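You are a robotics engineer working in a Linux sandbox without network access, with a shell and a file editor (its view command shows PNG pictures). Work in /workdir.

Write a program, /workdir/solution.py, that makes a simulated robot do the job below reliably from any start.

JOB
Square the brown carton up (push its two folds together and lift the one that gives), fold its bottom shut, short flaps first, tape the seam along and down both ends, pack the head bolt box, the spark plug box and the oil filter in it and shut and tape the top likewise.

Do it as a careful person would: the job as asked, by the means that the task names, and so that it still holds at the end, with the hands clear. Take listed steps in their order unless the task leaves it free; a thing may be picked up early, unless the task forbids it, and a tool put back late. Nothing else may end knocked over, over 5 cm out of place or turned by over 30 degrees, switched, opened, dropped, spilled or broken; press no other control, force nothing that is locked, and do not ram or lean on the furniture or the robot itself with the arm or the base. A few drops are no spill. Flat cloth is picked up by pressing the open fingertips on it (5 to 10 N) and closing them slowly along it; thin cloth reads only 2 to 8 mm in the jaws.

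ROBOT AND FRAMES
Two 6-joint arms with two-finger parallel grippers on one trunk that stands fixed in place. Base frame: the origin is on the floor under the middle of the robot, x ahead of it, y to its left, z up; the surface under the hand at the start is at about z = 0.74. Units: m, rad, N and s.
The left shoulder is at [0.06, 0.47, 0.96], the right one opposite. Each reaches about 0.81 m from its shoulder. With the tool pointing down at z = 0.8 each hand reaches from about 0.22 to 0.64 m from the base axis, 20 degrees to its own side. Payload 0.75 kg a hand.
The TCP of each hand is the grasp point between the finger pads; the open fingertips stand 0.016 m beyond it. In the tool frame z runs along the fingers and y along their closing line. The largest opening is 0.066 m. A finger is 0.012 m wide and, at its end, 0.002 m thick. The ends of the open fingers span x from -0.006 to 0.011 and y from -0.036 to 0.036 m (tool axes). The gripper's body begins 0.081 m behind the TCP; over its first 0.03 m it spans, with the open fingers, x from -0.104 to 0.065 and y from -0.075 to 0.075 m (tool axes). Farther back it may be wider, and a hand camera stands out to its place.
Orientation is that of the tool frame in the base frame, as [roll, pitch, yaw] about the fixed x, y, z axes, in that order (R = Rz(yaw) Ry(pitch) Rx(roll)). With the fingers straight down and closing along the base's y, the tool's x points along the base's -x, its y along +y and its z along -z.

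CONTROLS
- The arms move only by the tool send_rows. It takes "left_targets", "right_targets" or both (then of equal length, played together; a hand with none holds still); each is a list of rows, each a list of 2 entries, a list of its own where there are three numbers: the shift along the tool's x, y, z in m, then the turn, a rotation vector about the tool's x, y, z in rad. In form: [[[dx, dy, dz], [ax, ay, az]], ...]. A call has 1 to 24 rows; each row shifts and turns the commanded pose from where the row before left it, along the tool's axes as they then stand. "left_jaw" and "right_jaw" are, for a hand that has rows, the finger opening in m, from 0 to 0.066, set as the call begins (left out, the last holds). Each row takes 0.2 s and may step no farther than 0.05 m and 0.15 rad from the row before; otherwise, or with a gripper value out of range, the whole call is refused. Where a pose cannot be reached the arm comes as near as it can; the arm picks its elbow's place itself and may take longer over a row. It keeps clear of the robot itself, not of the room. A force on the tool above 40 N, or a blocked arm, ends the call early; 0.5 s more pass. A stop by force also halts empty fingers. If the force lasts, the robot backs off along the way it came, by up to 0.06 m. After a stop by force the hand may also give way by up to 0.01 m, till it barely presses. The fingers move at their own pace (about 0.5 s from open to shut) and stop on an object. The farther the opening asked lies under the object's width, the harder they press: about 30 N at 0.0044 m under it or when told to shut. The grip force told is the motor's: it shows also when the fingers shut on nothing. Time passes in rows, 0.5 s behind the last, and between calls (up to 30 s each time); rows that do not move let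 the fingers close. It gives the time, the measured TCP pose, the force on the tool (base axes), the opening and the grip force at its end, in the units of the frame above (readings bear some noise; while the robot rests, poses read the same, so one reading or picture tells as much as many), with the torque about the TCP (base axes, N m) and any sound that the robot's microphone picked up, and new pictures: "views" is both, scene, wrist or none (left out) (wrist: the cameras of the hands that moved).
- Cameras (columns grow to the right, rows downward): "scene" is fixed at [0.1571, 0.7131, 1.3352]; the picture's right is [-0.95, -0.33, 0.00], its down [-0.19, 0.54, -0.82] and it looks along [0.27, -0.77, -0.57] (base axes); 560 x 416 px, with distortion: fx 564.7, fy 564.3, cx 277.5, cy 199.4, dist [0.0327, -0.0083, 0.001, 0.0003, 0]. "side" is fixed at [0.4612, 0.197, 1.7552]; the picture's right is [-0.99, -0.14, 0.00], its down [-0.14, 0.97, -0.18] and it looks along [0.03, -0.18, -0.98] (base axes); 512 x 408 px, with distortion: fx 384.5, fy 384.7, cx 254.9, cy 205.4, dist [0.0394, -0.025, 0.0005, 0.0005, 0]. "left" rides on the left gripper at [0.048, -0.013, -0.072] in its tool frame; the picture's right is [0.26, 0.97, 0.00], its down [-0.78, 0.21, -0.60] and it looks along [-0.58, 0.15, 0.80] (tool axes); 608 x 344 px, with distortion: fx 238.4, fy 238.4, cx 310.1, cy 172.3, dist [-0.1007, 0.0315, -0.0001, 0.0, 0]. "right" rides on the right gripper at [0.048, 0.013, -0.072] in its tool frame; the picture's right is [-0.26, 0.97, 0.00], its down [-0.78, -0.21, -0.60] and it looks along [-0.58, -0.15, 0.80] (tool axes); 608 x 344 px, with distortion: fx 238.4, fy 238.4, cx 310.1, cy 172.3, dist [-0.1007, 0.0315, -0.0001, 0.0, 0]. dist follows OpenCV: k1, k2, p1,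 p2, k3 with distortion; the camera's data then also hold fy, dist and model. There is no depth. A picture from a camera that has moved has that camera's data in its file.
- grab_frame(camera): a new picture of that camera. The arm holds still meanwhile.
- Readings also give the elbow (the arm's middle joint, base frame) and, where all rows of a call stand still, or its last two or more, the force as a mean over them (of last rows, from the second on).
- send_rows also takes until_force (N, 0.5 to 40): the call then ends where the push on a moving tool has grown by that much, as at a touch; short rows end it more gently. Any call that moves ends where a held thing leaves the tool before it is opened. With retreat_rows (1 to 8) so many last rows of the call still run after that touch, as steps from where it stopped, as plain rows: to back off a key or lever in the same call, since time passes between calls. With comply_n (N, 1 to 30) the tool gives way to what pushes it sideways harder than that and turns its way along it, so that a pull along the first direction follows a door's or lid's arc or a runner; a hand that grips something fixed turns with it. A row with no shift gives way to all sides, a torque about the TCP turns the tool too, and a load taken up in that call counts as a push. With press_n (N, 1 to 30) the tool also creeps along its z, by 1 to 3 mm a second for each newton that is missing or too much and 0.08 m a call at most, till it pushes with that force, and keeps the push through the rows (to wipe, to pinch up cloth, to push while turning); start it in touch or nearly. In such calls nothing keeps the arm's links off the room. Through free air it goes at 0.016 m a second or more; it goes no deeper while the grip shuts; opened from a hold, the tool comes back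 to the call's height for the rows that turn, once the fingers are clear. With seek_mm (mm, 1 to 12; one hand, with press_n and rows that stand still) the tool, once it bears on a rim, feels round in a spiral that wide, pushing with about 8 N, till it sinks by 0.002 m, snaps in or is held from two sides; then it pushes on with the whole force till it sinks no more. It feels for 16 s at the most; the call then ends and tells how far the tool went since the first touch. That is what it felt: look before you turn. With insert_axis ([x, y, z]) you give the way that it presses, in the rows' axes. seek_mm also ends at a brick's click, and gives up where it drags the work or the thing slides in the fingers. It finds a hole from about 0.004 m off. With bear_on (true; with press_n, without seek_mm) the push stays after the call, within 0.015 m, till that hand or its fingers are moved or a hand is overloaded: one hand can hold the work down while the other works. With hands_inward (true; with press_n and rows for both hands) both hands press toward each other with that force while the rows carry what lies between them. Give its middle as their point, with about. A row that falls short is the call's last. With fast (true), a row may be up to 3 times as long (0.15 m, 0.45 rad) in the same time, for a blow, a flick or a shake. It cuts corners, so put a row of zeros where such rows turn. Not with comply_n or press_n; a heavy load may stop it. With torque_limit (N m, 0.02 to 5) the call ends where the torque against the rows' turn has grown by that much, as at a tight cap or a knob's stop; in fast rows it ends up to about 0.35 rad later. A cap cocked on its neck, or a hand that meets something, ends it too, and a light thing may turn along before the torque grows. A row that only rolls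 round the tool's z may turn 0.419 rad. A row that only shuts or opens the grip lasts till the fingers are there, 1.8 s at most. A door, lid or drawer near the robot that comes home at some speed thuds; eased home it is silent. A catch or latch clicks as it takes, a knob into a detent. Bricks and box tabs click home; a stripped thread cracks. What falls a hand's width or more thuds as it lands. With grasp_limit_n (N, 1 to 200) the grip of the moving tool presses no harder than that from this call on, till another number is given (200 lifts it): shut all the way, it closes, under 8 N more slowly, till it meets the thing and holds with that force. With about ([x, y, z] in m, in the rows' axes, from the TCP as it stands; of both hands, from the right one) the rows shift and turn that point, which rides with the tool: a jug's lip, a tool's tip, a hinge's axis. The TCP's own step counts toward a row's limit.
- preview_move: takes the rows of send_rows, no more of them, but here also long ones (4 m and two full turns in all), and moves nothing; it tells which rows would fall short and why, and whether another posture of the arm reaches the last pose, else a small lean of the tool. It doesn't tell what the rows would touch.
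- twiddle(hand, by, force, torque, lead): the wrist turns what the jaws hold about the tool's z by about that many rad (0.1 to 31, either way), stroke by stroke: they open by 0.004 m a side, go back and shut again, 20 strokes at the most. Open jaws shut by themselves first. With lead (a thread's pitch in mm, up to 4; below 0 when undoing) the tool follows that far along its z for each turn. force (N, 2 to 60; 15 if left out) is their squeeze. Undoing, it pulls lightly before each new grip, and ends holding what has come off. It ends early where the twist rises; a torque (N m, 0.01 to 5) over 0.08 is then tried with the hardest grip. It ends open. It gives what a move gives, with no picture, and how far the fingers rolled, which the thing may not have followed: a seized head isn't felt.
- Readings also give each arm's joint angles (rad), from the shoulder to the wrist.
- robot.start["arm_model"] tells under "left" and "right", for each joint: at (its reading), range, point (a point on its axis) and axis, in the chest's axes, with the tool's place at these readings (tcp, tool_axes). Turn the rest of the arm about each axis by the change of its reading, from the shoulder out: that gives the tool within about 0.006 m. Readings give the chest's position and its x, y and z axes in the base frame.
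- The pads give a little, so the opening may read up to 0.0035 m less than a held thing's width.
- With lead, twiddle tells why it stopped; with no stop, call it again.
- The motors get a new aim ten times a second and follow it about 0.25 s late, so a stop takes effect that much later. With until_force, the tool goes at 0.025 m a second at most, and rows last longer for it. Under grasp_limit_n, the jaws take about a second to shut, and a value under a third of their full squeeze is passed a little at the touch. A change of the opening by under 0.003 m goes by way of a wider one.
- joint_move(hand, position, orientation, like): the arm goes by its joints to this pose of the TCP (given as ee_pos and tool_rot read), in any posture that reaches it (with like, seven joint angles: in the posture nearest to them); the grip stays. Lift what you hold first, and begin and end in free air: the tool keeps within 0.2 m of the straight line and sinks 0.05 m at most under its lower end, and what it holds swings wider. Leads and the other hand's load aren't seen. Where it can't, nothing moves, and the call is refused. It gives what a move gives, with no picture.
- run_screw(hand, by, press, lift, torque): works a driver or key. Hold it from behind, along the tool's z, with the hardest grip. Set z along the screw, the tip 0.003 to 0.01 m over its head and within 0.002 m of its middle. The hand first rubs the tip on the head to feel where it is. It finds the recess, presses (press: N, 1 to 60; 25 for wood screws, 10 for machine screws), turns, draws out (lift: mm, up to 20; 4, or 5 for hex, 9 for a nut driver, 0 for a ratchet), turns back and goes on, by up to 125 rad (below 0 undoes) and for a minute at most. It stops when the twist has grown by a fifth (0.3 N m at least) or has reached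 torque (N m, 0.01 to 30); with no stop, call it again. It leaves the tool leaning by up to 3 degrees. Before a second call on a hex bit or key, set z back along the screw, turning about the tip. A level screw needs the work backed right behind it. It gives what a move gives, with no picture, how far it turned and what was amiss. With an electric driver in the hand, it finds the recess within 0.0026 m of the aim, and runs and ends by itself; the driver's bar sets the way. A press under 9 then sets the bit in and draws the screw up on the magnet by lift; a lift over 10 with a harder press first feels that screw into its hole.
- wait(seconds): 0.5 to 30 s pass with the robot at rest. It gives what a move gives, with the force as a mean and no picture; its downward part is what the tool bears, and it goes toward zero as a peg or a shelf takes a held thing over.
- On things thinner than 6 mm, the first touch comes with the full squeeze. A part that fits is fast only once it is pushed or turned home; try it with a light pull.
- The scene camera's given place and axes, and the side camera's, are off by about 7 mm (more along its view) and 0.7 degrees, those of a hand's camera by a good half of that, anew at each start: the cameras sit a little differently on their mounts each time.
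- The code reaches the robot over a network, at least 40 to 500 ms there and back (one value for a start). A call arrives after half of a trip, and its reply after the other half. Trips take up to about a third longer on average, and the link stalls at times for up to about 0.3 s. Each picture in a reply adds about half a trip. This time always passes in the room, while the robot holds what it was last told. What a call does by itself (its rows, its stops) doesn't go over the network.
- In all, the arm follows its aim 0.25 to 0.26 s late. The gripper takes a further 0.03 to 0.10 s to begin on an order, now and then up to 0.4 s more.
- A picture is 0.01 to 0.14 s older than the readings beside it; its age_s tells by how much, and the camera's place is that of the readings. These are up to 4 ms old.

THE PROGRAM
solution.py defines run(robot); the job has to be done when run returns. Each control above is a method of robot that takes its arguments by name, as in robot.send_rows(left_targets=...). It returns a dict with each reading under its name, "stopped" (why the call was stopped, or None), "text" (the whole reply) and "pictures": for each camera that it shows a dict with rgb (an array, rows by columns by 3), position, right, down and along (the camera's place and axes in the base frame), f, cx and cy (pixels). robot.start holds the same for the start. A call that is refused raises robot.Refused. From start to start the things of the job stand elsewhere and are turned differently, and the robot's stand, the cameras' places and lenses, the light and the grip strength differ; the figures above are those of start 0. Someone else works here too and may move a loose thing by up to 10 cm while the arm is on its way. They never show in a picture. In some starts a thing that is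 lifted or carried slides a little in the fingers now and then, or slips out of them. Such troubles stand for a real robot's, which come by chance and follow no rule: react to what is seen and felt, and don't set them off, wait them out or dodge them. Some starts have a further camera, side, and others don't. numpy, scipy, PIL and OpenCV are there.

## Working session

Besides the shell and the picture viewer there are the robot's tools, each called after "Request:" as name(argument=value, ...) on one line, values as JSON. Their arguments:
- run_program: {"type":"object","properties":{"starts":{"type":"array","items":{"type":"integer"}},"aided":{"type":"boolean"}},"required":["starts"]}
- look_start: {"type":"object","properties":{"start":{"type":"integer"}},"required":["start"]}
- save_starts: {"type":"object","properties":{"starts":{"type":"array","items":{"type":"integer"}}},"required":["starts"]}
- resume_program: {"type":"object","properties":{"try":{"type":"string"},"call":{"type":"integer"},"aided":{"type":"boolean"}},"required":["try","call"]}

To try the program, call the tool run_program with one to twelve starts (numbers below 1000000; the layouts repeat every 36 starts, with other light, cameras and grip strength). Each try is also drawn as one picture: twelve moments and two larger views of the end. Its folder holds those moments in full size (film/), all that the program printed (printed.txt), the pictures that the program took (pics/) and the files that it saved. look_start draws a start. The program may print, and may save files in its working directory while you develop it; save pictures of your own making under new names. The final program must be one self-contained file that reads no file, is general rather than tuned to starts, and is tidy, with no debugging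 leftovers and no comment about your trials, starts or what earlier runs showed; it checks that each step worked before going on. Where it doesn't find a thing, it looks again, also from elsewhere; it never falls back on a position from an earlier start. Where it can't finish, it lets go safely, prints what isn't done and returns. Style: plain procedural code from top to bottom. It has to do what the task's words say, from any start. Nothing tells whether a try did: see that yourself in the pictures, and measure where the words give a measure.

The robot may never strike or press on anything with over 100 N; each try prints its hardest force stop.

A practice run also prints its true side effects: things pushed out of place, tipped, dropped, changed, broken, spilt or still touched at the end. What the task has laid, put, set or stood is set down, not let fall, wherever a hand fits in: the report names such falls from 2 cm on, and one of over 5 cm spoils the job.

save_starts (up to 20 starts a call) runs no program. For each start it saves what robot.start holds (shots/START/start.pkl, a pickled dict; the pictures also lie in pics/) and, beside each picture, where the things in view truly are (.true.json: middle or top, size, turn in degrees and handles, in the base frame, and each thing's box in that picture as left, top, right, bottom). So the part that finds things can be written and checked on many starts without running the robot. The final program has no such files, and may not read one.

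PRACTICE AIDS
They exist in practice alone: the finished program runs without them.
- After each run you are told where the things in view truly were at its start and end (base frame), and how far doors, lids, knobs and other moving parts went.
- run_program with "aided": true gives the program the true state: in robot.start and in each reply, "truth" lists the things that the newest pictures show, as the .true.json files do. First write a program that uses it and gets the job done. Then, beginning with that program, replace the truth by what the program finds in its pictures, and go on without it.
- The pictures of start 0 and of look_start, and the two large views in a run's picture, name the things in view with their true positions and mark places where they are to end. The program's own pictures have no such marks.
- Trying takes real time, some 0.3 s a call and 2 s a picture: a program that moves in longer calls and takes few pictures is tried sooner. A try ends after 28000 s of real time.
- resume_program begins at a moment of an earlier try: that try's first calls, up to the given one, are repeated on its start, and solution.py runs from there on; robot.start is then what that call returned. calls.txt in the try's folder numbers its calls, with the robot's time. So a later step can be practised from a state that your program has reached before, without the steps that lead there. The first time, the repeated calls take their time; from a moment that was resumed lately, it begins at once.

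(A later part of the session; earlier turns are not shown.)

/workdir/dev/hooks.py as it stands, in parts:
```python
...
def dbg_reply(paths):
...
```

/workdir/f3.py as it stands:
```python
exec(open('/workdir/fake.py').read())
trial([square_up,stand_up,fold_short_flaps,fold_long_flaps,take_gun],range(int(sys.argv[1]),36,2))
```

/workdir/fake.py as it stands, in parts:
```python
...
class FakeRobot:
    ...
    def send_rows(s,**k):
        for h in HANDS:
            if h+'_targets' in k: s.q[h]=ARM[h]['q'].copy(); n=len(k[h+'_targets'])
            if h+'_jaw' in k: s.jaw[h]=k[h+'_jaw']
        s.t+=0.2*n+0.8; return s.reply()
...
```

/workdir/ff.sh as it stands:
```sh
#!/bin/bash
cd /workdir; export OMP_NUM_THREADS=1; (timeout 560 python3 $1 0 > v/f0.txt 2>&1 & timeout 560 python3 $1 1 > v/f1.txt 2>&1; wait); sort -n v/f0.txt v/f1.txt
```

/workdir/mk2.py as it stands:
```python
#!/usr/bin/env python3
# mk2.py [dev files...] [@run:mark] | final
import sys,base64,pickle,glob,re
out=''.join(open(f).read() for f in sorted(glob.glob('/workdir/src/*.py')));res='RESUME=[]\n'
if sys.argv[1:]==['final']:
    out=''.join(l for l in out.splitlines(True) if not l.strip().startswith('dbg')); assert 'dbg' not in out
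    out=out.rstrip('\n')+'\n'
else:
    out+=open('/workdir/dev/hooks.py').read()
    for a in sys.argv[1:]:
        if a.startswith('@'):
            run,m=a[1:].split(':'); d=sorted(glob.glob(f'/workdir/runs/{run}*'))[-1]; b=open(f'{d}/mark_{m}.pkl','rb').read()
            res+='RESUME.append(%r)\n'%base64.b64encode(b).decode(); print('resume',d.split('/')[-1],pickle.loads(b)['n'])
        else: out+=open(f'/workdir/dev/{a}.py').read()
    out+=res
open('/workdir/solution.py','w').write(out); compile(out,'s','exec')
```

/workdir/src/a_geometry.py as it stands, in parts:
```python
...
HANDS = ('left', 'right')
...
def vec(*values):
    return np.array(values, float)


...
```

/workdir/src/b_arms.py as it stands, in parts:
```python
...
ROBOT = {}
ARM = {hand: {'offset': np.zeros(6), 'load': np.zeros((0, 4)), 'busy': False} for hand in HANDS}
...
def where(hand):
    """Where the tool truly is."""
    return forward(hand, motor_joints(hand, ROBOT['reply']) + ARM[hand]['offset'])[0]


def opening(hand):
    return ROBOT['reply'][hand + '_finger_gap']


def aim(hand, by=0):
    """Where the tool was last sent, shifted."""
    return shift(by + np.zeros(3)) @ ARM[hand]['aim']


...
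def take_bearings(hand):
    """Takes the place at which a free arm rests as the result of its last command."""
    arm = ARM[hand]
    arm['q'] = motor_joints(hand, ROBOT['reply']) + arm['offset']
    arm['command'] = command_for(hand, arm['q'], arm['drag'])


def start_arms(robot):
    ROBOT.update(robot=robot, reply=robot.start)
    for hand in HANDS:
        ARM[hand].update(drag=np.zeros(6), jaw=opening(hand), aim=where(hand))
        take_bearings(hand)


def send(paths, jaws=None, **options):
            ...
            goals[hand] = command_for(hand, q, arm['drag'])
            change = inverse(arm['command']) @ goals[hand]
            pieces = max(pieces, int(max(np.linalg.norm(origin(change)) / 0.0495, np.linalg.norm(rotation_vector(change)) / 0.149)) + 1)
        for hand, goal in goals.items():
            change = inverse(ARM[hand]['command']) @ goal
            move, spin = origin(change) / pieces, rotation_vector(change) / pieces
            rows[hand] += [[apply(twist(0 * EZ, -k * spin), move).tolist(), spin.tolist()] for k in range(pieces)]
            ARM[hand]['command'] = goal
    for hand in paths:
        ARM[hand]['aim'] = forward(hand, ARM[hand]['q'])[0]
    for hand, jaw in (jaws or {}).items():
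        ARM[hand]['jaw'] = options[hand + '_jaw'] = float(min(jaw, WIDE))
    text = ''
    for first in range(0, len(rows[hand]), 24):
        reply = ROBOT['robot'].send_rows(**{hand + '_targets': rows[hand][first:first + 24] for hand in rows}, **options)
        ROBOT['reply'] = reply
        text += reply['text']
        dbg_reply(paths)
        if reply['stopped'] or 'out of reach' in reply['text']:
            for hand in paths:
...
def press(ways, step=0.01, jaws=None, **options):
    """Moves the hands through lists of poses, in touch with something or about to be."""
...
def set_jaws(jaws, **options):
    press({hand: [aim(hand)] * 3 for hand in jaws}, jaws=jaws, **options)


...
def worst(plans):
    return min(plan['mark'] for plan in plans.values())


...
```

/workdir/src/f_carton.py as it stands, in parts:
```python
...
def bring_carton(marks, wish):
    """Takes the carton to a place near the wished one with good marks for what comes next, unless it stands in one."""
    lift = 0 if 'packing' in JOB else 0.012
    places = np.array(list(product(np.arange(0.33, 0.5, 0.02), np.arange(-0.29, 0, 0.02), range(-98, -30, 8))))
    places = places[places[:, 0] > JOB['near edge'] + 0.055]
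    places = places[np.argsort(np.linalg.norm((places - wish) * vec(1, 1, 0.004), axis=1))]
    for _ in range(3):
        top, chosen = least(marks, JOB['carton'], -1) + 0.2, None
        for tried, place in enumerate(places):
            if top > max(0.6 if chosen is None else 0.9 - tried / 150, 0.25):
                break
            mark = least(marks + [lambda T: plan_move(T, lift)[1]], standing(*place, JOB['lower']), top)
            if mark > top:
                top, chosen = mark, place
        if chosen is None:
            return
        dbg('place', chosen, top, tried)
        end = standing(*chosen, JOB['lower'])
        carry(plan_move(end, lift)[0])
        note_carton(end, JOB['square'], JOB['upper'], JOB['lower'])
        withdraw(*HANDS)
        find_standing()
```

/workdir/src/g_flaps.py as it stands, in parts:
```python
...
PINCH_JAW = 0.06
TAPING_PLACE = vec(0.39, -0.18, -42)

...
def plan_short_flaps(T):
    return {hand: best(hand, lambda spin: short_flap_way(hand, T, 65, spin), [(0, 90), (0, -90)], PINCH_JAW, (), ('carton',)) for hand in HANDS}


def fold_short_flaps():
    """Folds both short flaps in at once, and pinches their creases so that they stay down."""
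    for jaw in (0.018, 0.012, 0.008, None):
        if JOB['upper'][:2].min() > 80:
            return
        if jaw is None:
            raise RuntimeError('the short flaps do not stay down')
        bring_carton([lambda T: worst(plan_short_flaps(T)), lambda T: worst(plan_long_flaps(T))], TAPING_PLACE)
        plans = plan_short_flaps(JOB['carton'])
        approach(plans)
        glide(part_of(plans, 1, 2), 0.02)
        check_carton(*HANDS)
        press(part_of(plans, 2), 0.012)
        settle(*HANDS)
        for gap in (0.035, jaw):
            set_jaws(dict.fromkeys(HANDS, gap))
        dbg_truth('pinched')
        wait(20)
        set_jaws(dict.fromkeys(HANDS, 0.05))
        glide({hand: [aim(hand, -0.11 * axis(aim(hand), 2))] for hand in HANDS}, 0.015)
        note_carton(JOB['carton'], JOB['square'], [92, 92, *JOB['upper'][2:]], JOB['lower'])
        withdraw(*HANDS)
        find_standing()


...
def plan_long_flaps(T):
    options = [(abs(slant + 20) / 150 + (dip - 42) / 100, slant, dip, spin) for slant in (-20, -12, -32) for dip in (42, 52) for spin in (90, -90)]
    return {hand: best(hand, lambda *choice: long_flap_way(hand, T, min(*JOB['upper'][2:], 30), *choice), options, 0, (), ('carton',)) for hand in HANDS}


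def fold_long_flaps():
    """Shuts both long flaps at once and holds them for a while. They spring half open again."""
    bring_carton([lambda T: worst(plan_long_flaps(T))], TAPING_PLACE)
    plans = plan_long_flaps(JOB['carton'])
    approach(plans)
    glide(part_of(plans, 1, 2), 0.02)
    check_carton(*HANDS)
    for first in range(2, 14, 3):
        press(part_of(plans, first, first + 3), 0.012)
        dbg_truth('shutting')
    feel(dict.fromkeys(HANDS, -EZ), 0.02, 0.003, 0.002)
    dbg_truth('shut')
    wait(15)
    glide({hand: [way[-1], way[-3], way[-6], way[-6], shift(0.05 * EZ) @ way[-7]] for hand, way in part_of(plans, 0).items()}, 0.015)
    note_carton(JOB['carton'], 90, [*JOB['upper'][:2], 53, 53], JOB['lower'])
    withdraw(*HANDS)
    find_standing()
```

```bash
cd /workdir; python3 - <<'E'
import re
p='src/g_flaps.py'; s=open(p).read()
s=s.replace("TAPING_PLACE = vec(0.39, -0.18, -42)","TAPING_PLACE = vec(0.38, -0.18, -42)")
s=s.replace("bring_carton([lambda T: worst(plan_short_flaps(T)), lambda T: worst(plan_long_flaps(T))], TAPING_PLACE)","bring_carton([taping_mark, lambda T: worst(plan_short_flaps(T)), lambda T: worst(plan_long_flaps(T))], TAPING_PLACE)")
s=s.replace("bring_carton([lambda T: worst(plan_long_flaps(T))], TAPING_PLACE)","bring_carton([taping_mark, lambda T: worst(plan_long_flaps(T))], TAPING_PLACE)")
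open(p,'w').write(s)
E
./ff.sh f3.py | cut -c1-170; ./mk2.py r1 @063_start0:stand
```

```text
 0 | 0.8/0.7 | 0.6/1.0 | @0.39,-0.15,-42 m0.7 n30 0.7/0.7 1.0/0.9 | 1.0/1.0 | 0.9   sim 265 cpu 2
 1 | drag>0.39,-0.06,-94 1.0/0.7 0.8/1.0 | 0.9/1.0 | @0.39,-0.15,-42 m0.7 n30 0.7/0.7 1.0/0.9 | 1.0/1.0 | 1.0   sim 289 cpu 3
 2 | drag>0.38,-0.06,-102 1.0/1.0 0.7/0.8 | 0.9/1.0 | @0.39,-0.15,-42 m0.7 n30 0.7/0.7 1.0/0.9 | 1.0/1.0 | 0.5   sim 289 cpu 8
 3 | 0.7/1.0 | 0.8/1.0 | @0.39,-0.15,-42 m0.7 n30 0.7/0.7 1.0/0.9 | 1.0/1.0 | 0.4   sim 261 cpu 2
 4 | drag>0.39,-0.08,-86 1.0/0.6 0.8/1.0 | 1.0/1.0 | @0.39,-0.15,-42 m0.7 n30 0.7/0.7 1.0/0.9 | 1.0/1.0 | 0.8   sim 283 cpu 3
 5 | drag>0.44,-0.10,-86 0.7/1.0 0.8/1.0 | 0.8/1.0 | @0.41,-0.19,-42 m0.1 n674 1.0/0.3 0.9/0.2 | 0.1/1.0 FAIL the left arm cannot follow its way   sim 245 cpu 7
 6 | drag>0.38,-0.10,-94 1.0/0.5 0.6/0.7 | 0.9/1.0 | @0.39,-0.15,-42 m0.7 n30 0.7/0.7 1.0/0.9 | 1.0/1.0 | 1.0   sim 282 cpu 9
 7 | drag>0.39,-0.08,-94 1.0/0.9 0.8/1.0 | 0.8/1.0 | @0.39,-0.15,-42 m0.7 n30 0.7/0.7 1.0/0.9 | 1.0/1.0 | 1.0   sim 287 cpu 3
 8 | 0.7/1.0 | 0.7/1.0 | @0.39,-0.15,-42 m0.7 n30 0.7/0.7 1.0/0.9 | 1.0/1.0 | 0.8   sim 259 cpu 2
 9 | drag>0.42,-0.08,-86 0.9/0.8 0.8/1.0 | 0.8/1.0 | @0.39,-0.15,-42 m0.7 n30 0.7/0.7 1.0/0.9 | 1.0/1.0 | 0.6   sim 286 cpu 3
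10 | drag>0.34,-0.08,-86 1.0/1.0 0.6/1.0 | 1.0/1.0 | @0.39,-0.15,-42 m0.7 n30 0.7/0.7 1.0/0.9 | 1.0/1.0 | 1.0   sim 291 cpu 10
11 | drag>0.40,-0.12,-78 1.0/1.0 0.7/1.0 | 0.9/0.7 | @0.39,-0.15,-42 m0.7 n30 0.7/0.7 1.0/0.9 | 1.0/1.0 | 1.0   sim 281 cpu 5
12 | drag>0.35,-0.16,-86 0.6/1.0 0.6/1.0 | 0.7/1.0 | @0.39,-0.17,-42 m0.7 n34 0.7/0.7 1.0/1.0 | 1.0/1.0 | 1.0   sim 289 cpu 10
13 | drag>0.37,-0.08,-86 1.0/1.0 0.8/0.8 | 1.0/1.0 | @0.39,-0.15,-42 m0.7 n30 0.7/0.7 1.0/0.9 | 1.0/1.0 | 0.7   sim 287 cpu 2
14 | drag>0.38,-0.08,-86 0.8/0.9 0.8/0.9 | 1.0/1.0 | @0.39,-0.15,-42 m0.7 n30 0.7/0.7 1.0/0.9 | 1.0/1.0 | 1.0   sim 288 cpu 3
15 | drag>0.36,-0.12,-86 0.7/1.0 0.8/1.0 | 0.9/1.0 | @0.39,-0.15,-42 m0.7 n30 0.7/0.7 1.0/0.9 | 1.0/1.0 | 1.0   sim 285 cpu 5
16 | drag>0.38,-0.08,-86 1.0/1.0 0.8/1.0 | 1.0/1.0 | @0.39,-0.15,-42 m0.7 n30 0.7/0.7 1.0/0.9 | 1.0/1.0 | 0.9   sim 289 cpu 3
17 | drag>0.40,-0.14,-86 0.9/1.0 0.8/1.0 | 0.8/1.0 | @0.39,-0.15,-42 m0.7 n30 0.7/0.7 1.0/0.9 | 1.0/1.0 | 1.0   sim 288 cpu 3
18 | drag>0.39,-0.08,-86 1.0/1.0 0.8/1.0 | 1.0/1.0 | @0.39,-0.15,-42 m0.7 n30 0.7/0.7 1.0/0.9 | 1.0/1.0 | 1.0   sim 285 cpu 3
19 | drag>0.38,-0.06,-94 1.0/1.0 0.8/1.0 | 1.0/0.9 | @0.39,-0.15,-42 m0.7 n30 0.7/0.7 1.0/0.9 | 1.0/1.0 | 1.0   sim 298 cpu 3
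20 | drag>0.38,-0.08,-86 1.0/1.0 0.8/1.0 | 1.0/1.0 | @0.39,-0.15,-42 m0.7 n30 0.7/0.7 1.0/0.9 | 1.0/1.0 | 1.0   sim 286 cpu 2
21 | drag>0.36,-0.18,-86 0.2/1.0 drag>0.34,-0.16,-86 1.0/1.0 0.6/1.0 | 0.7/1.0 | @0.39,-0.15,-42 m0.7 n30 0.7/0.7 1.0/0.9 | 1.0/1.0 | 1.0   sim 320 cpu 24
22 | drag>0.38,-0.06,-86 1.0/1.0 0.8/1.0 | 1.0/1.0 | @0.39,-0.15,-42 m0.7 n30 0.7/0.7 1.0/0.9 | 1.0/1.0 | 1.0   sim 288 cpu 2
23 | drag>0.36,-0.18,-86 0.6/1.0 0.6/0.8 | 0.7/1.0 | @0.39,-0.19,-42 m0.6 n39 0.7/0.6 1.0/1.0 | 0.8/1.0 | 0.8   sim 283 cpu 9
24 | drag>0.38,-0.06,-94 1.0/1.0 0.8/1.0 | 1.0/1.0 | @0.39,-0.15,-42 m0.7 n30 0.7/0.7 1.0/0.9 | 1.0/1.0 | 0.8   sim 288 cpu 2
25 | drag>0.41,-0.12,-86 0.7/1.0 0.8/1.0 | 0.9/1.0 | @0.39,-0.15,-42 m0.7 n30 0.7/0.7 1.0/0.9 | 1.0/1.0 | 1.0   sim 285 cpu 2
26 | drag>0.39,-0.08,-86 1.0/1.0 0.8/0.7 | 1.0/1.0 | @0.39,-0.15,-42 m0.7 n30 0.7/0.7 1.0/0.9 | 1.0/1.0 | 1.0   sim 287 cpu 2
27 | drag>0.40,-0.08,-94 1.0/1.0 0.8/1.0 | 0.7/1.0 | @0.39,-0.15,-42 m0.7 n30 0.7/0.7 1.0/0.9 | 1.0/1.0 | 0.9   sim 286 cpu 2
28 | drag>0.38,-0.16,-86 0.9/0.7 0.8/0.9 | 1.0/1.0 | @0.39,-0.15,-42 m0.7 n30 0.7/0.7 1.0/0.9 | 1.0/1.0 | 0.5   sim 288 cpu 3
29 | drag>0.35,-0.04,-86 1.0/1.0 0.8/0.8 | 1.0/1.0 | @0.39,-0.15,-42 m0.7 n30 0.7/0.7 1.0/0.9 | 1.0/1.0 | 0.6   sim 288 cpu 2
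30 | drag>0.38,-0.08,-86 1.0/1.0 0.8/1.0 | 1.0/1.0 | @0.39,-0.15,-42 m0.7 n30 0.7/0.7 1.0/0.9 | 1.0/1.0 | 1.0   sim 288 cpu 2
31 | drag>0.39,-0.08,-102 0.9/0.9 0.6/1.0 | 0.7/1.0 | @0.39,-0.15,-42 m0.7 n30 0.7/0.7 1.0/0.9 | 1.0/1.0 | 0.9   sim 296 cpu 8
32 | drag>0.34,-0.08,-86 0.2/1.0 0.7/0.8 | 1.0/1.0 | @0.39,-0.15,-42 m0.7 n30 0.7/0.7 1.0/0.9 | 1.0/1.0 | 1.0   sim 287 cpu 9
33 | drag>0.42,-0.08,-86 0.8/1.0 0.8/1.0 | 0.8/1.0 | @0.39,-0.15,-42 m0.7 n30 0.7/0.7 1.0/0.9 | 1.0/1.0 | 0.8   sim 285 cpu 2
34 | drag>0.37,-0.10,-86 1.0/1.0 0.8/1.0 | 1.0/1.0 | @0.39,-0.15,-42 m0.7 n30 0.7/0.7 1.0/0.9 | 1.0/1.0 | 1.0   sim 283 cpu 4
35 | drag>0.39,-0.14,-70 1.0/1.0 0.7/1.0 | 0.8/0.7 | @0.39,-0.15,-42 m0.7 n30 0.7/0.7 1.0/0.9 | 1.0/1.0 | 0.4   sim 281 cpu 10
resume 063_start0 126
```

```bash
cd /workdir; sed -i "s/places = places\[places\[:, 0\] > JOB\['near edge'\] + 0.055\]/places = places[places[:, 0] > JOB['near edge'] + 0.035]/; s/np.arange(0.33, 0.5, 0.02), np.arange(-0.29, 0, 0.02), range(-98, -30, 8)/np.arange(0.33, 0.5, 0.02), np.arange(-0.29, 0, 0.02), range(-98, -30, 8)/" src/f_carton.py; sed -i 's/TAPING_PLACE = vec(0.38, -0.18, -42)/TAPING_PLACE = vec(0.39, -0.16, -42)/' src/g_flaps.py; ./mk2.py r1 @063_start0:stand
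```

```text
resume 063_start0 126
```

Request:
resume_program(try="063_start0", call=126, aided=true)

```text
start 0: the program ran to its end; ended at 320 s after 37 calls; force stops 0; side effects: parts carton right is still touched; parts carton left is still touched; parts carton left bottom is still touched; parts carton right bottom is still touched; picture: runs/066_start0/film.png
truly, at the start (base frame, m): brown carton middle [0.434, -0.055, 0.742], turned -100.0 degrees; head bolt box middle [0.543, 0.262, 0.763], turned -105.0 degrees; brown carton inside top [0.39, -0.047, 0.818], turned -100.0 degrees; spark plug box middle [0.465, 0.282, 0.761], turned -105.0 degrees; oil filter middle [0.389, 0.302, 0.775], turned -105.0 degrees; order board middle [0.46, 0.283, 0.749], turned -105.0 degrees; brown carton back bottom flap middle [0.321, -0.187, 0.751], turned to 0.0 degrees (shut 90.0, open 0.0); brown carton front bottom flap middle [0.346, -0.039, 0.742], turned to 0.0 degrees (shut 90.0, open 0.0); brown carton left bottom flap middle [0.356, -0.005, 0.748], turned to 0.0 degrees (shut 90.0, open 0.0); brown carton back wall middle [0.408, -0.202, 0.751], turned to 178.0 degrees (shut 90.0, open 0.0); brown carton left wall middle [0.44, -0.02, 0.748], turned to 2.0 degrees (shut 90.0, open 0.0); brown carton back top flap middle [0.496, -0.217, 0.751], turned to 0.0 degrees (shut 90.0, open 0.0); brown carton left top flap middle [0.524, -0.035, 0.748], turned to 0.0 degrees (shut 90.0, open 0.0); brown carton front top flap middle [0.521, -0.07, 0.742], turned to 0.0 degrees (shut 90.0, open 0.0)
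truly, at the end (base frame, m): brown carton middle [0.337, -0.21, 0.866], turned -41.0 degrees; head bolt box middle [0.543, 0.262, 0.763], turned -105.0 degrees; brown carton inside top [0.387, -0.152, 0.911], turned -41.0 degrees; spark plug box middle [0.465, 0.282, 0.761], turned -105.0 degrees; oil filter middle [0.389, 0.302, 0.775], turned -105.0 degrees; brown carton left bottom flap middle [0.319, -0.094, 0.882], turned to 145.4 degrees (shut 90.0, open 0.0); brown carton right bottom flap middle [0.454, -0.208, 0.884], turned to 138.7 degrees (shut 90.0, open 0.0); brown carton left wall middle [0.303, -0.08, 0.866], turned to 89.0 degrees (shut 90.0, open 0.0); brown carton right wall middle [0.473, -0.225, 0.866], turned to 89.0 degrees (shut 90.0, open 0.0); brown carton left top flap middle [0.303, -0.08, 0.781], turned to -0.0 degrees (shut 90.0, open 0.0); brown carton right top flap middle [0.472, -0.225, 0.782], turned to 0.0 degrees (shut 90.0, open 0.0); brown carton back wall middle [0.438, -0.095, 0.866], turned to 91.0 degrees (shut 90.0, open 0.0); brown carton back bottom flap middle [0.438, -0.095, 0.955], turned to 0.0 degrees (shut 90.0, open 0.0); brown carton front bottom flap middle [0.337, -0.21, 0.955], turned to 0.1 degrees (shut 90.0, open 0.0); brown carton back top flap middle [0.438, -0.096, 0.778], turned to 2.0 degrees (shut 90.0, open 0.0); brown carton front top flap middle [0.336, -0.21, 0.778], turned to -0.9 degrees (shut 90.0, open 0.0)
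truly, parts that move: brown carton back bottom flap turns from 90 (shut) to 0 (open) degrees: 0 at the start, 0 to 0 on the way, 0 at the end; brown carton front bottom flap turns from 90 (shut) to 0 (open) degrees: 0 at the start, 0 to 0.1 on the way, 0.1 at the end; brown carton left bottom flap turns from 90 (shut) to 0 (open) degrees: 0 at the start, 0 to 145.6 on the way, 145.4 at the end; brown carton back wall turns from 90 (shut) to 0 (open) degrees: 178 at the start, 88.7 to 178 on the way, 91 at the end; brown carton left wall turns from 90 (shut) to 0 (open) degrees: 2 at the start, 2 to 91.3 on the way, 89 at the end; brown carton back top flap turns from 90 (shut) to 0 (open) degrees: 0 at the start, 0 to 3.6 on the way, 2 at the end; brown carton left top flap turns from 90 (shut) to 0 (open) degrees: 0 at the start, 0 to 0 on the way, -0 at the end; brown carton front top flap turns from 90 (shut) to 0 (open) degrees: 0 at the start, -1.8 to 0.4 on the way, -0.9 at the end
n send(paths, jaws, **options)
  File "solution.py", line 306, in send
    raise RuntimeError('a move was cut short: %s' % (reply['stopped'] or 'out of reach'))
RuntimeError: a move was cut short: stopped in row 2 (left hand): the held thing left the tool; the commanded pose is now the measured one
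```

```bash
cd /workdir; cat runs/066_start0/log.txt | cut -c1-210 | tail -50
```

```text
place [  0.39  -0.15 -42.  ] 0.704 30
approach {left:(0.7199 (20 0)) right:(0.704 (40 0))}
  .127 t261 r [ 0.553 -0.322  1.086] e[ 1 -1 -2] r[0 1 0] F[0 2 3] g66.0
  .129 t264 r [ 0.525 -0.378  0.995] e[ -1  -1 -11] r[0 1 0] F[-1  1  3] g66.0
  .130 t267 r [ 0.404 -0.253  0.954] e[0 0 0] r[0 0 0] F[2 1 5] g66.0
  .131 t272 l [0.471 0.069 0.949] e[ 0 -2 -1] r[0 0 0] F[ 3 -1  3] g66.0
  .132 t273 l [0.467 0.058 0.88 ] e[-1  0  1] r[0 0 0] F[-9  6  4] g66.0 r [ 0.406 -0.24   0.885] e[0 0 1] r[0 0 0] F[ 3 -1  3] g66.0
CHECK [-0.512  0.877  0.143] share 0.9273
  .136 t274 l [0.465 0.043 0.878] e[ 0  0 -1] r[0 0 0] F[-11   7   3] g66.0 r [ 0.411 -0.225  0.883] e[ 1 -1 -1] r[0 0 0] F[-8 -4  2] g66.0
  .137 t276 l [0.47  0.037 0.88 ] e[8 9 0] r[0 0 1] F[-9 17  5] g66.0 r [ 0.417 -0.218  0.885] e[ 4 -8  1] r[ 0  0 -1] F[-13 -16   7] g66.0
gripped 0.01032 0.006777
  .138 t279 l [ 0.294 -0.069  0.887] e[-5 -1 -4] r[ 1 -1 -1] F[-8 14  3] g66.0 r [ 0.487 -0.242  0.892] e[  7 -11  -5] r[-1  0 -1] F[-8 -8  1] g66.0
## carried (0.335 -0.211 0.876) -41 94 bB=0 bT=1 bw=91 fB=0 fT=-1 lB=0 lT=0 lw=88 rB=0 rT=0 rw=88
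  .140 t280 l [ 0.293 -0.071  0.88 ] e[-6 -2  2] r[ 0 -1 -1] F[-9 16  8] g66.0 r [ 0.487 -0.242  0.884] e[  7 -11   0] r[-1 -1 -1] F[ 6 -8  8] g66.0
  .141 t282 l [ 0.281 -0.049  0.881] e[3 0 2] r[ 0 -1  0] F[  4 -10  -7] g66.0 r [ 0.501 -0.251  0.878] e[-1 -1 -5] r[0 0 0] F[-19  -3   1] g66.0
  .142 t283 l [ 0.268 -0.039  0.931] e[1 0 2] r[ 0 -1  0] F[ 2 -9 -6] g66.0 r [ 0.513 -0.261  0.928] e[ 0  0 -5] r[0 1 0] F[-22  -3  -1] g66.0
  .143 t289 l [ 0.28 -0.06  1.06] e[ 27  61 -26] r[16 -5  3] F[-1  5  0] g66.0
  .144 t291 l [ 0.253 -0.122  1.082] e[ 0 -2 -4] r[0 0 0] F[-1 18 -4] g66.0
  .146 t294 r [ 0.504 -0.263  1.073] e[-1  0  3] r[0 0 0] F[-2  1 -6] g66.0
CARTON [  0.39   -0.156 -41.359  88.009  -0.173  -0.026  -0.642  -0.147] doubt [0.3 0.3 0.1 0.2 0.3 0.6 0.3 0.3] share 0.8552 fits 1
##  (0.335 -0.21 0.866) -41 90 bB=0 bw=91 fB=0 fT=0 lB=0 lT=0 lw=88 rB=0 rT=0 rw=88
approach {left:(1 (90)) right:(0.8127 (90))}
  .149 t299 r [ 0.538 -0.286  0.978] e[ 1  0 -2] r[0 0 0] F[-13  -2  -2] g60.1
  .150 t304 l [ 0.225 -0.191  1.207] e[2 2 0] r[0 0 0] F[  4 -11  -4] g60.1
  .152 t307 l [ 0.16  -0.198  1.128] e[  1  -3 -18] r[2 0 0] F[  4 -12   0] g60.1
  .153 t311 l [ 0.242 -0.027  0.977] e[-2 -1 -3] r[0 1 0] F[-4 12 -3] g60.1
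  .154 t312 l [ 0.262 -0.042  0.974] e[ 0  1 -1] r[0 0 0] F[-4 12 -2] g60.1 r [ 0.519 -0.267  0.976] e[0 2 1] r[0 0 0] F[22  6  4] g60.1
CHECK [ 0.49  -3.413  0.965] share 0.7284
  .158 t315 l [ 0.307 -0.085  0.919] e[ 2 -4 11] r[-1 -1 -1] F[ 2 -6  8] g60.8 r [ 0.474 -0.227  0.913] e[-2  4  5] r[1 0 0] F[2 3 8] g60.8
  .159 t316 l [ 0.307 -0.084  0.917] e[ 2 -4  9] r[-1 -1 -1] F[ 2 -6  8] g60.8 r [ 0.474 -0.227  0.912] e[-2  4  5] r[1 0 0] F[1 4 8] g60.8
  .160 t317 l [ 0.304 -0.081  0.907] e[-1  0 -1] r[0 0 0] F[ 2 -2  8] g60.8 r [ 0.475 -0.228  0.907] e[-1  3 -1] r[0 0 0] F[-16  -2   3] g60.8
  .161 t318 r [ 0.477 -0.233  0.911] e[ 1 -1  4] r[ 0 -1  0] F[ 0  5 -1] g60.8
  .162 t319 l [ 0.305 -0.081  0.905] e[ 0  0 -3] r[1 0 0] F[-3 11  1] g35.3 r [ 0.478 -0.233  0.91 ] e[ 2 -2  2] r[0 0 0] F[-12  -4   7] g35.3
  .163 t320 l [ 0.307 -0.08   0.905] e[ 2  1 -3] r[1 0 0] F[-1  2  1] g22.0 r [ 0.475 -0.229  0.909] e[-1  2  2] r[0 1 0] F[5 1 4] g19.2 stopped in row 2 (left hand): the held thing left the tool; the commanded
Traceback (most recent call last):
  File "solution.py", line 1642, in stages
    f(); dbg_mark(n)
    ~^^
  File "solution.py", line 1399, in fold_short_flaps
    set_jaws(dict.fromkeys(HANDS, gap))
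    ~~~~~~~~^^^^^^^^^^^^^^^^^^^^^^^^^^^
  File "solution.py", line 338, in set_jaws
    press({hand: [aim(hand)] * 3 for hand in jaws}, jaws=jaws, **options)
    ~~~~~^^^^^^^^^^^^^^^^^^^^^^^^^^^^^^^^^^^^^^^^^^^^^^^^^^^^^^^^^^^^^^^^
  File "solution.py", line 319, in press
    return send(paths, jaws, **options)
  File "solution.py", line 306, in send
    raise RuntimeError('a move was cut short: %s' % (reply['stopped'] or 'out of reach'))
RuntimeError: a move was cut short: stopped in row 2 (left hand): the held thing left the tool; the commanded pose is now the measured one
```

```bash
cd /workdir; python3 - <<'E'
p='src/b_arms.py'; s=open(p).read()
s=s.replace('''    press({hand: [aim(hand)] * 3 for hand in jaws}, jaws=jaws, **options)
''','''    for hand, jaw in jaws.items():
        ARM[hand]['jaw'] = jaw
        options.update({hand + '_jaw': jaw, hand + '_targets': [[[0, 0, 0], [0, 0, 0]]] * 3})
    ROBOT['reply'] = ROBOT['robot'].send_rows(**options)
    dbg_reply(jaws)
    if ROBOT['reply']['stopped']:
        stand_still(jaws)
''')
s=s.replace('''            for hand in paths:
                ARM[hand].update(drag=np.zeros(6), aim=where(hand))
                take_bearings(hand)
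            raise''','''            stand_still(paths)
            raise''')
s=s.replace('''def start_arms(robot):
    ROBOT.update(robot=robot, reply=robot.start)
    for hand in HANDS:
        ARM[hand].update(drag=np.zeros(6), jaw=opening(hand), aim=where(hand))
        take_bearings(hand)
''','''def stand_still(hands):
    """Gives up the hands' aims, as after a stop."""
    for hand in hands:
        ARM[hand].update(drag=np.zeros(6), aim=where(hand))
        take_bearings(hand)


def start_arms(robot):
    ROBOT.update(robot=robot, reply=robot.start)
    for hand in HANDS:
        ARM[hand]['jaw'] = opening(hand)
    stand_still(HANDS)
''')
open(p,'w').write(s)
p='src/g_flaps.py'; s=open(p).read()
s=s.replace('''        for gap in (0.035, jaw):
            set_jaws(dict.fromkeys(HANDS, gap))
''','''        set_jaws(dict.fromkeys(HANDS, jaw))
''')
open(p,'w').write(s)
E
./mk2.py r1 @063_start0:stand
```

```text
resume 063_start0 126
```

Request:
resume_program(try="063_start0", call=126, aided=true)

```text
start 0: the program ran to its end; ended at 360 s after 56 calls; force stops 1, the hardest at 40 N; side effects: parts carton back bottom is still touched; parts carton front bottom is still touched; picture: runs/067_start0/film.png
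truly, at the start (base frame, m): brown carton middle [0.434, -0.055, 0.742], turned -100.0 degrees; head bolt box middle [0.543, 0.262, 0.763], turned -105.0 degrees; brown carton inside top [0.39, -0.047, 0.818], turned -100.0 degrees; spark plug box middle [0.465, 0.282, 0.761], turned -105.0 degrees; oil filter middle [0.389, 0.302, 0.775], turned -105.0 degrees; order board middle [0.46, 0.283, 0.749], turned -105.0 degrees; brown carton back bottom flap middle [0.321, -0.187, 0.751], turned to 0.0 degrees (shut 90.0, open 0.0); brown carton front bottom flap middle [0.346, -0.039, 0.742], turned to 0.0 degrees (shut 90.0, open 0.0); brown carton left bottom flap middle [0.356, -0.005, 0.748], turned to 0.0 degrees (shut 90.0, open 0.0); brown carton back wall middle [0.408, -0.202, 0.751], turned to 178.0 degrees (shut 90.0, open 0.0); brown carton left wall middle [0.44, -0.02, 0.748], turned to 2.0 degrees (shut 90.0, open 0.0); brown carton back top flap middle [0.496, -0.217, 0.751], turned to 0.0 degrees (shut 90.0, open 0.0); brown carton left top flap middle [0.524, -0.035, 0.748], turned to 0.0 degrees (shut 90.0, open 0.0); brown carton front top flap middle [0.521, -0.07, 0.742], turned to 0.0 degrees (shut 90.0, open 0.0)
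truly, at the end (base frame, m): brown carton middle [0.355, -0.195, 0.866], turned -42.0 degrees; head bolt box middle [0.543, 0.262, 0.763], turned -105.0 degrees; spark plug box middle [0.465, 0.282, 0.761], turned -105.0 degrees; oil filter middle [0.389, 0.302, 0.775], turned -105.0 degrees; brown carton back bottom flap middle [0.456, -0.085, 0.955], turned to 7.8 degrees (shut 90.0, open 0.0); brown carton front bottom flap middle [0.358, -0.192, 0.955], turned to 5.9 degrees (shut 90.0, open 0.0); brown carton back wall middle [0.459, -0.081, 0.866], turned to 90.7 degrees (shut 90.0, open 0.0); brown carton left bottom flap middle [0.35, -0.087, 0.927], turned to 69.4 degrees (shut 90.0, open 0.0); brown carton right bottom flap middle [0.462, -0.187, 0.916], turned to 85.3 degrees (shut 90.0, open 0.0); brown carton right wall middle [0.49, -0.213, 0.866], turned to 89.3 degrees (shut 90.0, open 0.0); brown carton left wall middle [0.324, -0.063, 0.866], turned to 89.3 degrees (shut 90.0, open 0.0); brown carton back top flap middle [0.458, -0.083, 0.778], turned to 2.7 degrees (shut 90.0, open 0.0); brown carton front top flap middle [0.355, -0.194, 0.778], turned to 0.7 degrees (shut 90.0, open 0.0); brown carton left top flap middle [0.324, -0.063, 0.782], turned to -0.0 degrees (shut 90.0, open 0.0); red tape gun middle [0.447, -0.394, 0.769], turned 0.0 degrees; leaflet middle [0.766, -0.135, 0.873], turned -88.0 degrees
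truly, parts that move: brown carton back bottom flap turns from 90 (shut) to 0 (open) degrees: 0 at the start, 0 to 9.1 on the way, 7.8 at the end; brown carton front bottom flap turns from 90 (shut) to 0 (open) degrees: 0 at the start, 0 to 7.6 on the way, 5.9 at the end; brown carton left bottom flap turns from 90 (shut) to 0 (open) degrees: 0 at the start, 0 to 125.3 on the way, 69.4 at the end; brown carton back wall turns from 90 (shut) to 0 (open) degrees: 178 at the start, 88.7 to 178 on the way, 90.7 at the end; brown carton left wall turns from 90 (shut) to 0 (open) degrees: 2 at the start, 2 to 91.3 on the way, 89.3 at the end; brown carton back top flap turns from 90 (shut) to 0 (open) degrees: 0 at the start, 0 to 10.6 on the way, 2.7 at the end; brown carton left top flap turns from 90 (shut) to 0 (open) degrees: 0 at the start, 0 to 0 on the way, -0 at the end; brown carton front top flap turns from 90 (shut) to 0 (open) degrees: 0 at the start, -10.3 to 0.7 on the way, 0.7 at the end
311, in send
    raise RuntimeError('a move was cut short: %s' % (reply['stopped'] or 'out of reach'))
RuntimeError: a move was cut short: stopped in row 2 (right hand): the force on the tool passed its limit at 40 N (the readings are from after the stop); the commanded pose is now the measured one
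```

```bash
cd /workdir; d=$(ls -d runs/* | tail -1); echo $d; awk '/CHECK/{n++} n>=2' $d/log.txt | cut -c1-190
```

```text
runs/067_start0
CHECK [ 0.469 -3.265  0.927] share 0.7331
  .158 t316 l [ 0.307 -0.086  0.919] e[ 2 -4 11] r[-1 -1 -1] F[ 3 -5  8] g60.8 r [ 0.475 -0.226  0.912] e[-2  5  4] r[1 0 0] F[2 4 8] g60.8
  .159 t316 l [ 0.307 -0.086  0.917] e[ 2 -4  9] r[-1 -1 -1] F[ 3 -4  8] g60.8 r [ 0.475 -0.226  0.911] e[-2  5  4] r[1 0 0] F[1 3 8] g60.8
  .160 t317 l [ 0.305 -0.084  0.908] e[ 0 -2  0] r[0 0 0] F[ 3 -4  6] g60.8 r [ 0.476 -0.227  0.908] e[-1  4  0] r[0 0 0] F[-17  -3   2] g60.8
  .161 t318 l [ 0.303 -0.08   0.909] e[-2  2  1] r[0 0 0] F[  6 -14   2] g60.8 r [ 0.478 -0.232  0.909] e[ 1 -1  1] r[0 0 0] F[13  8  2] g60.8
  .162 t319 l [ 0.308 -0.08   0.918] e[5 0 8] r[-1 -1  0] F[0 1 1] g18.9 r [ 0.476 -0.23   0.913] e[-2  2  3] r[0 0 0] F[-2 -1  4] g21.4 stopped in row 3 (right hand): the held thing left th
## pinched (0.338 -0.212 0.866) -40 90 bB=0 bT=1 bw=90 fB=0 fT=0 lB=125 lT=0 lw=89 rB=128 rT=0 rw=89
  .165 t342 l [ 0.307 -0.08   0.921] e[-1 -1  4] r[0 0 0] F[-2  5  1] g50.2 r [ 0.476 -0.231  0.913] e[ 0 -1  0] r[0 0 0] F[7 3 3] g49.6
  .166 t344 l [ 0.271 -0.048  1.014] e[-1  1 -3] r[0 0 0] F[ 0  0 -5] g49.9 r [ 0.51  -0.261  1.007] e[ 0  0 -5] r[0 0 0] F[-20  -6  -6] g49.6
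  .167 t346 l [3.51e-01 1.00e-03 1.07e+00] e[1 1 0] r[0 0 0] F[-1  0 -6] g66.0
  .169 t348 r [ 0.403 -0.262  1.109] e[-1 -1  2] r[0 0 0] F[13  5  4] g65.4
CARTON [  0.386  -0.157 -41.973  90.259  90.948  82.721  -0.214  -0.125] doubt [ 0.2  0.3  0.1  0.2 11.1  3.1  0.4  0.3] share 0.9501 fits 1
##  (0.332 -0.21 0.866) -41 90 bB=0 bT=0 bw=90 fB=0 fT=0 lB=68 lT=0 lw=89 rB=85 rT=0 rw=89
MARK shorts 171 real 120 s cpu 4
approach {left:(1 (-20 42 90)) right:(1 (-20 42 90))}
  .172 t352 l [ 0.459 -0.062  1.054] e[ 1 -1 -5] r[0 1 0] F[-10  12  -4] g0.0
  .173 t354 r [ 0.315 -0.254  1.061] e[ 0 -1  1] r[ 0 -1  0] F[11  3  3] g0.0
  .174 t356 l [ 0.453 -0.066  0.99 ] e[-1  0  1] r[0 0 0] F[ 2 -1  4] g0.0 r [ 0.318 -0.247  0.99 ] e[0 2 1] r[0 0 0] F[2 0 4] g0.0
CHECK [ 0.457  0.03  -0.014] share 0.798
  .178 t357 l [ 0.437 -0.089  0.989] e[11  7  1] r[0 0 1] F[-6 20 -3] g0.0 r [ 0.346 -0.22   0.989] e[-1 -3  0] r[0 0 0] F[-15 -12   2] g0.0
## shutting (0.336 -0.206 0.866) -43 90 bB=7 bT=1 bw=90 fB=7 fT=0 lB=68 lT=0 lw=89 rB=85 rT=0 rw=89
  .180 t359 l [ 0.455 -0.082  0.989] e[47 33 10] r[ 2 -3  3] F[-1 36  5] g0.0 r [ 0.363 -0.21   0.988] e[ -1 -12   9] r[ 0 -1  0] F[-23 -29  16] g0.0
## shutting (0.352 -0.196 0.865) -43 90 bB=9 bT=10 bw=90 fB=6 fT=-10 lB=69 lT=0 lw=89 rB=85 rT=0 rw=89
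  .182 t360 l [ 0.46  -0.08   0.988] e[63 48 31] r[ 2 -3  3] F[-2  5  0] g0.0 r [ 0.365 -0.211  0.987] e[-10 -25  30] r[ 0 -1  0] F[ 2 -1  2] g0.3 stopped in row 2 (right hand): the force on
Traceback (most recent call last):
  File "solution.py", line 1652, in stages
    f(); dbg_mark(n)
    ~^^
  File "solution.py", line 1446, in fold_long_flaps
    press(part_of(plans, first, first + 3), 0.012)
    ~~~~~^^^^^^^^^^^^^^^^^^^^^^^^^^^^^^^^^^^^^^^^^
  File "solution.py", line 324, in press
    return send(paths, jaws, **options)
  File "solution.py", line 311, in send
    raise RuntimeError('a move was cut short: %s' % (reply['stopped'] or 'out of reach'))
RuntimeError: a move was cut short: stopped in row 2 (right hand): the force on the tool passed its limit at 40 N (the readings are from after the stop); the commanded pose is now the measur
```

```bash
cd /workdir; cat dev/e9.py | head -40; cat dev/e11.py dev/e14.py | cut -c1-220
```

```text
def stood(): pass
def track(steps,**kw): return path({h:[s[h] for s in steps] for h in steps[0]},**kw)
def upright():
    a,b=A(*TR['brown carton left wall']['centre']),A(*TR['brown carton right wall']['centre']); c=(a+b)/2; u=unit((b-a)*A(1,1,0)); w=np.cross(EZ,u)
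    return c,u,w,np.degrees(np.arctan2(u[1],u[0]))
def pad(p,R,n,s=0,gap=0):
    lift=0.006*abs(n@R[:,0])+0.002*(max(0,-s*n@R[:,1]) if s else abs(n@R[:,1]))
    return p+n*lift-R@A(0,s*gap/2,0.016),R
def flap(hinge,inward,a,r,out=0):
    t=rad(a); n=EZ*np.sin(t)-inward*np.cos(t)
    return hinge+r*(inward*np.sin(t)+EZ*np.cos(t))+(0.002+out)*n,n
def pinched():
    c,u,w,yaw=upright(); G=0.06; T=rad(25)
    def at(a,b):
        out={}
        for h,i in (('left',u),('right',-u)):
            z=i*np.sin(T)-EZ*np.cos(T); y=i*np.cos(T)+EZ*np.sin(T)
            out[h]=(c+(a-0.112)*i+(0.047+b)*EZ-G/2*y-0.016*z,frame(z,-w))
        return out
    seq=[at(-0.04,0.11),at(-0.025,0.06)]+[at(r*np.sin(rad(a))-0.004*np.cos(rad(a)),r*np.cos(rad(a))+0.004*np.sin(rad(a))) for a in range(0,91,10) for r in [0.06-0.028*a/90]]+[at(0.032,-0.007)]
    for h in ('left','right'): ready(h,[s[h] for s in seq],G)
    fly(seq[1]); snap('side','near'); track(seq[2:],step=0.012); settle('left','right'); snap('side','down')
    for g in (0.035,0.018):
        go({h:aim(h) for h in seq[0]},jaws={'left':g,'right':g}); snap('side',g)
    S['robot'].wait(seconds=20); snap('scene','held')
    go({h:aim(h) for h in seq[0]},jaws={'left':0.05,'right':0.05})
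    go({h:aim(h,-0.11*aim(h)[1][:,2]) for h in seq[0]},step=0.015); snap('side','free')
def shut():
    c,u,w,yaw=upright(); RL=frame(tool(yaw+20,42)[:,2],-w); RR=frame(tool(yaw+180+12,42)[:,2],-w)
    def at(a,r,out=0):
        return {h:(lambda p,n:pad(p,R,n))(*flap(c-s*0.077*w+0.0505*EZ,s*w,a,r,out)) for h,s,R in (('left',1,RL),('right',-1,RR))}
    seq=[at(0,0.13,0.03),at(0,0.062,0.024)]+[at(a,0.062-max(0,a-60)*0.0004) for a in range(0,91,10)]
    for h in ('left','right'): ready(h,[s[h] for s in seq],0)
    fly(seq[1]); settle('left','right'); snap('side','near'); track(seq[2:6],step=0.012); snap('side',30); track(seq[6:9],step=0.012); snap('side',60); track(seq[9:],step=0.012); settle('left','right')
    feel({'left':-EZ,'right':-EZ},0.02,step=0.003,limit=0.002); snap('side','both'); snap('scene')
    S['robot'].wait(seconds=15)
def straddle(c,u,w,az,z,at=0): return (lambda R:(c+at*u+(0.0525+z+0.006*abs(R[2,0]))*EZ-0.016*R[:,2],R))(tool(az,35))
def held():
    c,u,w,yaw=upright(); K['c']=c,u,w,yaw
    seq=[straddle(c,u,w,yaw+30,z,-0.03) for z in (0.07,0.055,0.002)]
def upright():
    t=TR['brown carton']; yaw=t['yaw']; u=Rz(rad(yaw))[:,0]; w=np.cross(EZ,u); b=rad(TR['brown carton left wall']['now'])
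    return A(*t['centre'])+0.077*(w*np.sin(b)+u*np.cos(b)),u,w,yaw
def ends(c,yaw,half,el=35):
    u=Rz(rad(yaw))[:,0]
    return {h:pad(c-s*half*u,tool(yaw+90-90*s,50+5*s),-s*u) for h,s in (('left',1),('right',-1))}
def turned():
    c,u,w,yaw=upright(); c1=c+0.005*EZ; c2=A(0.41,-0.15,c1[2])
    fly({'right':aim('right',0.08*EZ+0.02*w),'left':aim('left',0.08*EZ-0.02*w)},step=0.015)
    fly({'right':aim('right',0.02*EZ+0.14*u),'left':aim('left',0.02*EZ-0.14*u)})
    seq=[ends(c1+0.12*EZ,yaw,0.16),ends(c1,yaw,0.135),ends(c1,yaw,0.107)]+[ends(c1+(c2-c1)*t+0.015*EZ,yaw+(-45-yaw)*t,0.107) for t in np.linspace(0,1,7)]+[ends(c2-0.002*EZ,-45,0.107),ends(c2,-45,0.135)]
    for h in ('left','right'): ready(h,[s[h] for s in seq],0.066)
    fly(seq[1]); go(seq[2],step=0.006); snap('side','held'); track(seq[3:-2],step=0.015); snap('side','turned'); go(seq[-2],step=0.006); go(seq[-1],step=0.006)
    fly({'left':aim('left',0.12*EZ),'right':aim('right',A(-0.06,-0.08,0.10))}); snap('side','free')
def held():
    c,u,w,yaw=upright(); K['c']=c,u,w,yaw
    seq=[straddle(c,u,w,yaw-35,z,-0.03) for z in (0.09,0.055,0.002)]
    ready('left',seq,0.066); fly({'left':seq[1]}); go({'left':seq[2]},step=0.01); settle('left')
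    feel({'left':-EZ},0.02,step=0.003,limit=0.004); snap('side','pressed')
def inhand():
    g=TR['red tape gun']; p,R=pose('right'); h=R.T@(A(*g['handles'][0])-p); c=R.T@(A(*g['centre'])-p)
    d=np.arctan2((c-h)[0],(c-h)[2]); X=Rz(np.pi)@Ry(-d)@np.column_stack([EZ,EY,-EX]); K['X']=X; K['roller']=h+X@A(0.2355,-0.033,0); log('inhand',np.degrees(d))
def armed():
    K['names']=list(TR); g=TR['red tape gun']; Gr=Rz(rad(g['yaw'])); Gp=A(*g['centre'])
    p=Gp+Gr@A(-0.10,-0.017,0.010)
    for off in (0,3,-3,6,-6,9,-9):
        R=tool(g['yaw']+off,90,180)
        if abs(ik('right',p,R)[5])<2.97: break
    ready('right',[(p+0.25*EZ,R),(p,R)],0.066)
    fly({'right':(p+0.05*EZ,R)})
    fly({'right':(p,R)},step=0.015)
    go({'right':aim('right')},jaws={'right':0}); S['r']=S['robot'].wait(seconds=1); gun('right')
    path({'right':[(p+Gr@A(0.12*(1-np.cos(a)),0,0.30*np.sin(a)),Rz(rad(g['yaw']))@Ry(rad(10)*np.sin(a))@Rz(-rad(g['yaw']))@R) for a in rad(np.arange(10,91,10))]},step=0.025); gun('side'); inhand()
def both(tag): gun('scene',tag); S['robot'].grab_frame(camera='side')
def G(a,z,lean):
    c,u,w,yaw=K['c']; return gunpose(c-a*u+(0.0525+z)*EZ,lean,-u)
def near():
    r=0.0125; p,R=aim('right'); q=S['right']['q']; goal=G(-0.17,0.0,5); d=ik('right',*goal)[5]-q[5]; log(np.degrees(q).round(),np.degrees(d))
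    path({'right':[(p,Rz(-d*t)@R) for t in (0.2,0.4,0.6,0.8)]})
    fly({'right':goal}); gun('side'); inhand()
    fly({'right':G(-0.145,-0.05,5)},step=0.02); settle('right'); both('near')
def started():
    r=0.0125
    go({'right':G(-0.114-r+0.008,-0.05,5)},step=0.004); both('touch')
    go({'right':G(-0.114-r+0.008,-0.004,5)},step=0.005); both('up')
    path({'right':[G(-0.114-(r-0.006)*np.cos(a),(r-0.006)*np.sin(a),5+5*a) for a in rad(A(30,60,90))]+[G(-0.07,r-0.006,12)]},step=0.005); both('over')
def laid():
    r=0.0125
    p,R=aim('left'); path({'left':[(p-0.02*R[:,2]+0.02*EZ,R),(p-0.16*R[:,2]+0.02*EZ,R)]},step=0.02); both('left gone')
    go({'right':G(0.0,r-0.006,30)},step=0.008); both('mid')
    go({'right':G(0.09,r-0.006,42)},step=0.008); both('end')
def run(robot): stages(robot,[shut,turned,held,armed,near,started,laid])
def see(tag,cam='side'): 
    snap(cam,tag); g=TR['red tape gun']; gc=A(*g['centre']); h=A(*g['handles'][0]); c,u,w,yaw=upright()
    d=unit(gc-h); y=unit(u-d*(u@d)); a=np.arctan2(0.017,0.094); gx=d*np.cos(a)-y*np.sin(a); gy=d*np.sin(a)+y*np.cos(a); ro=gc+0.1415*gx-0.05*gy
    log('     roller a,w,z',np.round(A(-(ro-c)@u,(ro-c)@w,(ro-c)[2]-0.0525)*1000),'lean',round(np.degrees(np.arctan2(gx@u,-gx[2]))),g['yaw'],g['tilt'],'Mw %.2f Mt %.2f Mz %.2f'%(moment('right')@w,-moment('right')@u,momen
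    return A(-(ro-c)@u,(ro-c)@w,(ro-c)[2]-0.0525)
def Gf(a,z,lean,Fa=0,Fz=0):
    c,u,w,yaw=K['c']; l=rad(lean); dr=0.2355*A(-np.cos(l),np.sin(l))-0.033*A(np.sin(l),np.cos(l))
    p=G(a,z,lean)[0]; R=G(a,z,lean+11.5*(dr@A(Fa,Fz)))[1]
    return p-0.004*Fa*u+0.0022*Fz*EZ+0.008*w,R
def ripped(r): return 'heard' in r['text'] and 'rip' in r['text'].split('heard')[-1].split('\n')[0]
r0=0.0125
def probe():
    go({'left':aim('left',-0.03*EZ)},step=0.005); lean=-21
    for N in (2.5,3.5,4.5,5.5,6.5):
        go({'right':Gf(-0.114-r0-0.003,-0.065,lean)},step=0.01)
        a=go({'right':Gf(-0.114-r0,-0.065,lean,N)},step=0.006); see(N)
        b=go({'right':Gf(-0.114-r0,-0.04,lean,N,1)},step=0.005); see(N)
        if ripped(a) or ripped(b): break
        go({'right':Gf(-0.114-r0-0.003,-0.04,lean)},step=0.01)
    K['N']=N+0.5
def over():
    N=K['N']
    go({'right':Gf(-0.114-r0,0,-21,N,1)},step=0.005); see('top')
    for t in (30,60,90):
        path({'right':[Gf(-0.114-r0*np.cos(a),r0*np.sin(a),-21+t/5,N*np.cos(a)+np.sin(a),np.cos(a)-N*np.sin(a)) for a in rad(A(t-15,t))]},step=0.005); see(t)
    go({'right':Gf(-0.06,r0,10,1,-N)},step=0.006); see('on')
def side():
    c,u,w,yaw=K['c']; N=K['N']
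    R=tool(-85,35); at=lambda z:(c+0.066*w-0.0*u+(0.0525+z+0.005)*EZ-0.016*R[:,2],R)
    p,R0=aim('left'); path({'left':[(A(p[0],p[1],at(0.02)[0][2]),R0),at(0.02)]},step=0.012,jaws={'left':0.03}); 
    go({'left':at(-0.045)},step=0.008); see('side')
    go({'right':Gf(0.0,r0,30,1,-N)},step=0.008); see('mid')
    go({'right':Gf(0.10,r0,50,1,-N)},step=0.008); see('end')
def down():
    N=K['N']
    for t in (0,30,60,90):
        path({'right':[Gf(0.114+r0*np.sin(a),r0*np.cos(a),52+t/12,np.cos(a)-N*np.sin(a),-N*np.cos(a)-np.sin(a)) for a in rad(A(max(0,t-15),t))]},step=0.005); see(t)
    go({'right':Gf(0.114+r0,-0.03,60,-N,-1)},step=0.005); see('down')
    go({'right':Gf(0.114+r0,-0.06,60,-N,-1)},step=0.005); see('down')
    go({'right':Gf(0.114+r0+0.02,-0.06,58)},step=0.008)
    go({'right':Gf(0.114+r0+0.05,0.08,35)},step=0.015); see('away')
    fly({'left':aim('left',0.09*EZ)},step=0.015)
    c,u,w,yaw=K['c']; e=c-0.114*u+0.03*EZ; R=tool(-85,30); fly({'left':(e-0.17*R[:,2]+0.02*w,R)},jaws={'left':0.066}); see('watch','left'); snap('scene')
def run(robot): stages(robot,[near,probe,over,side,down])
```

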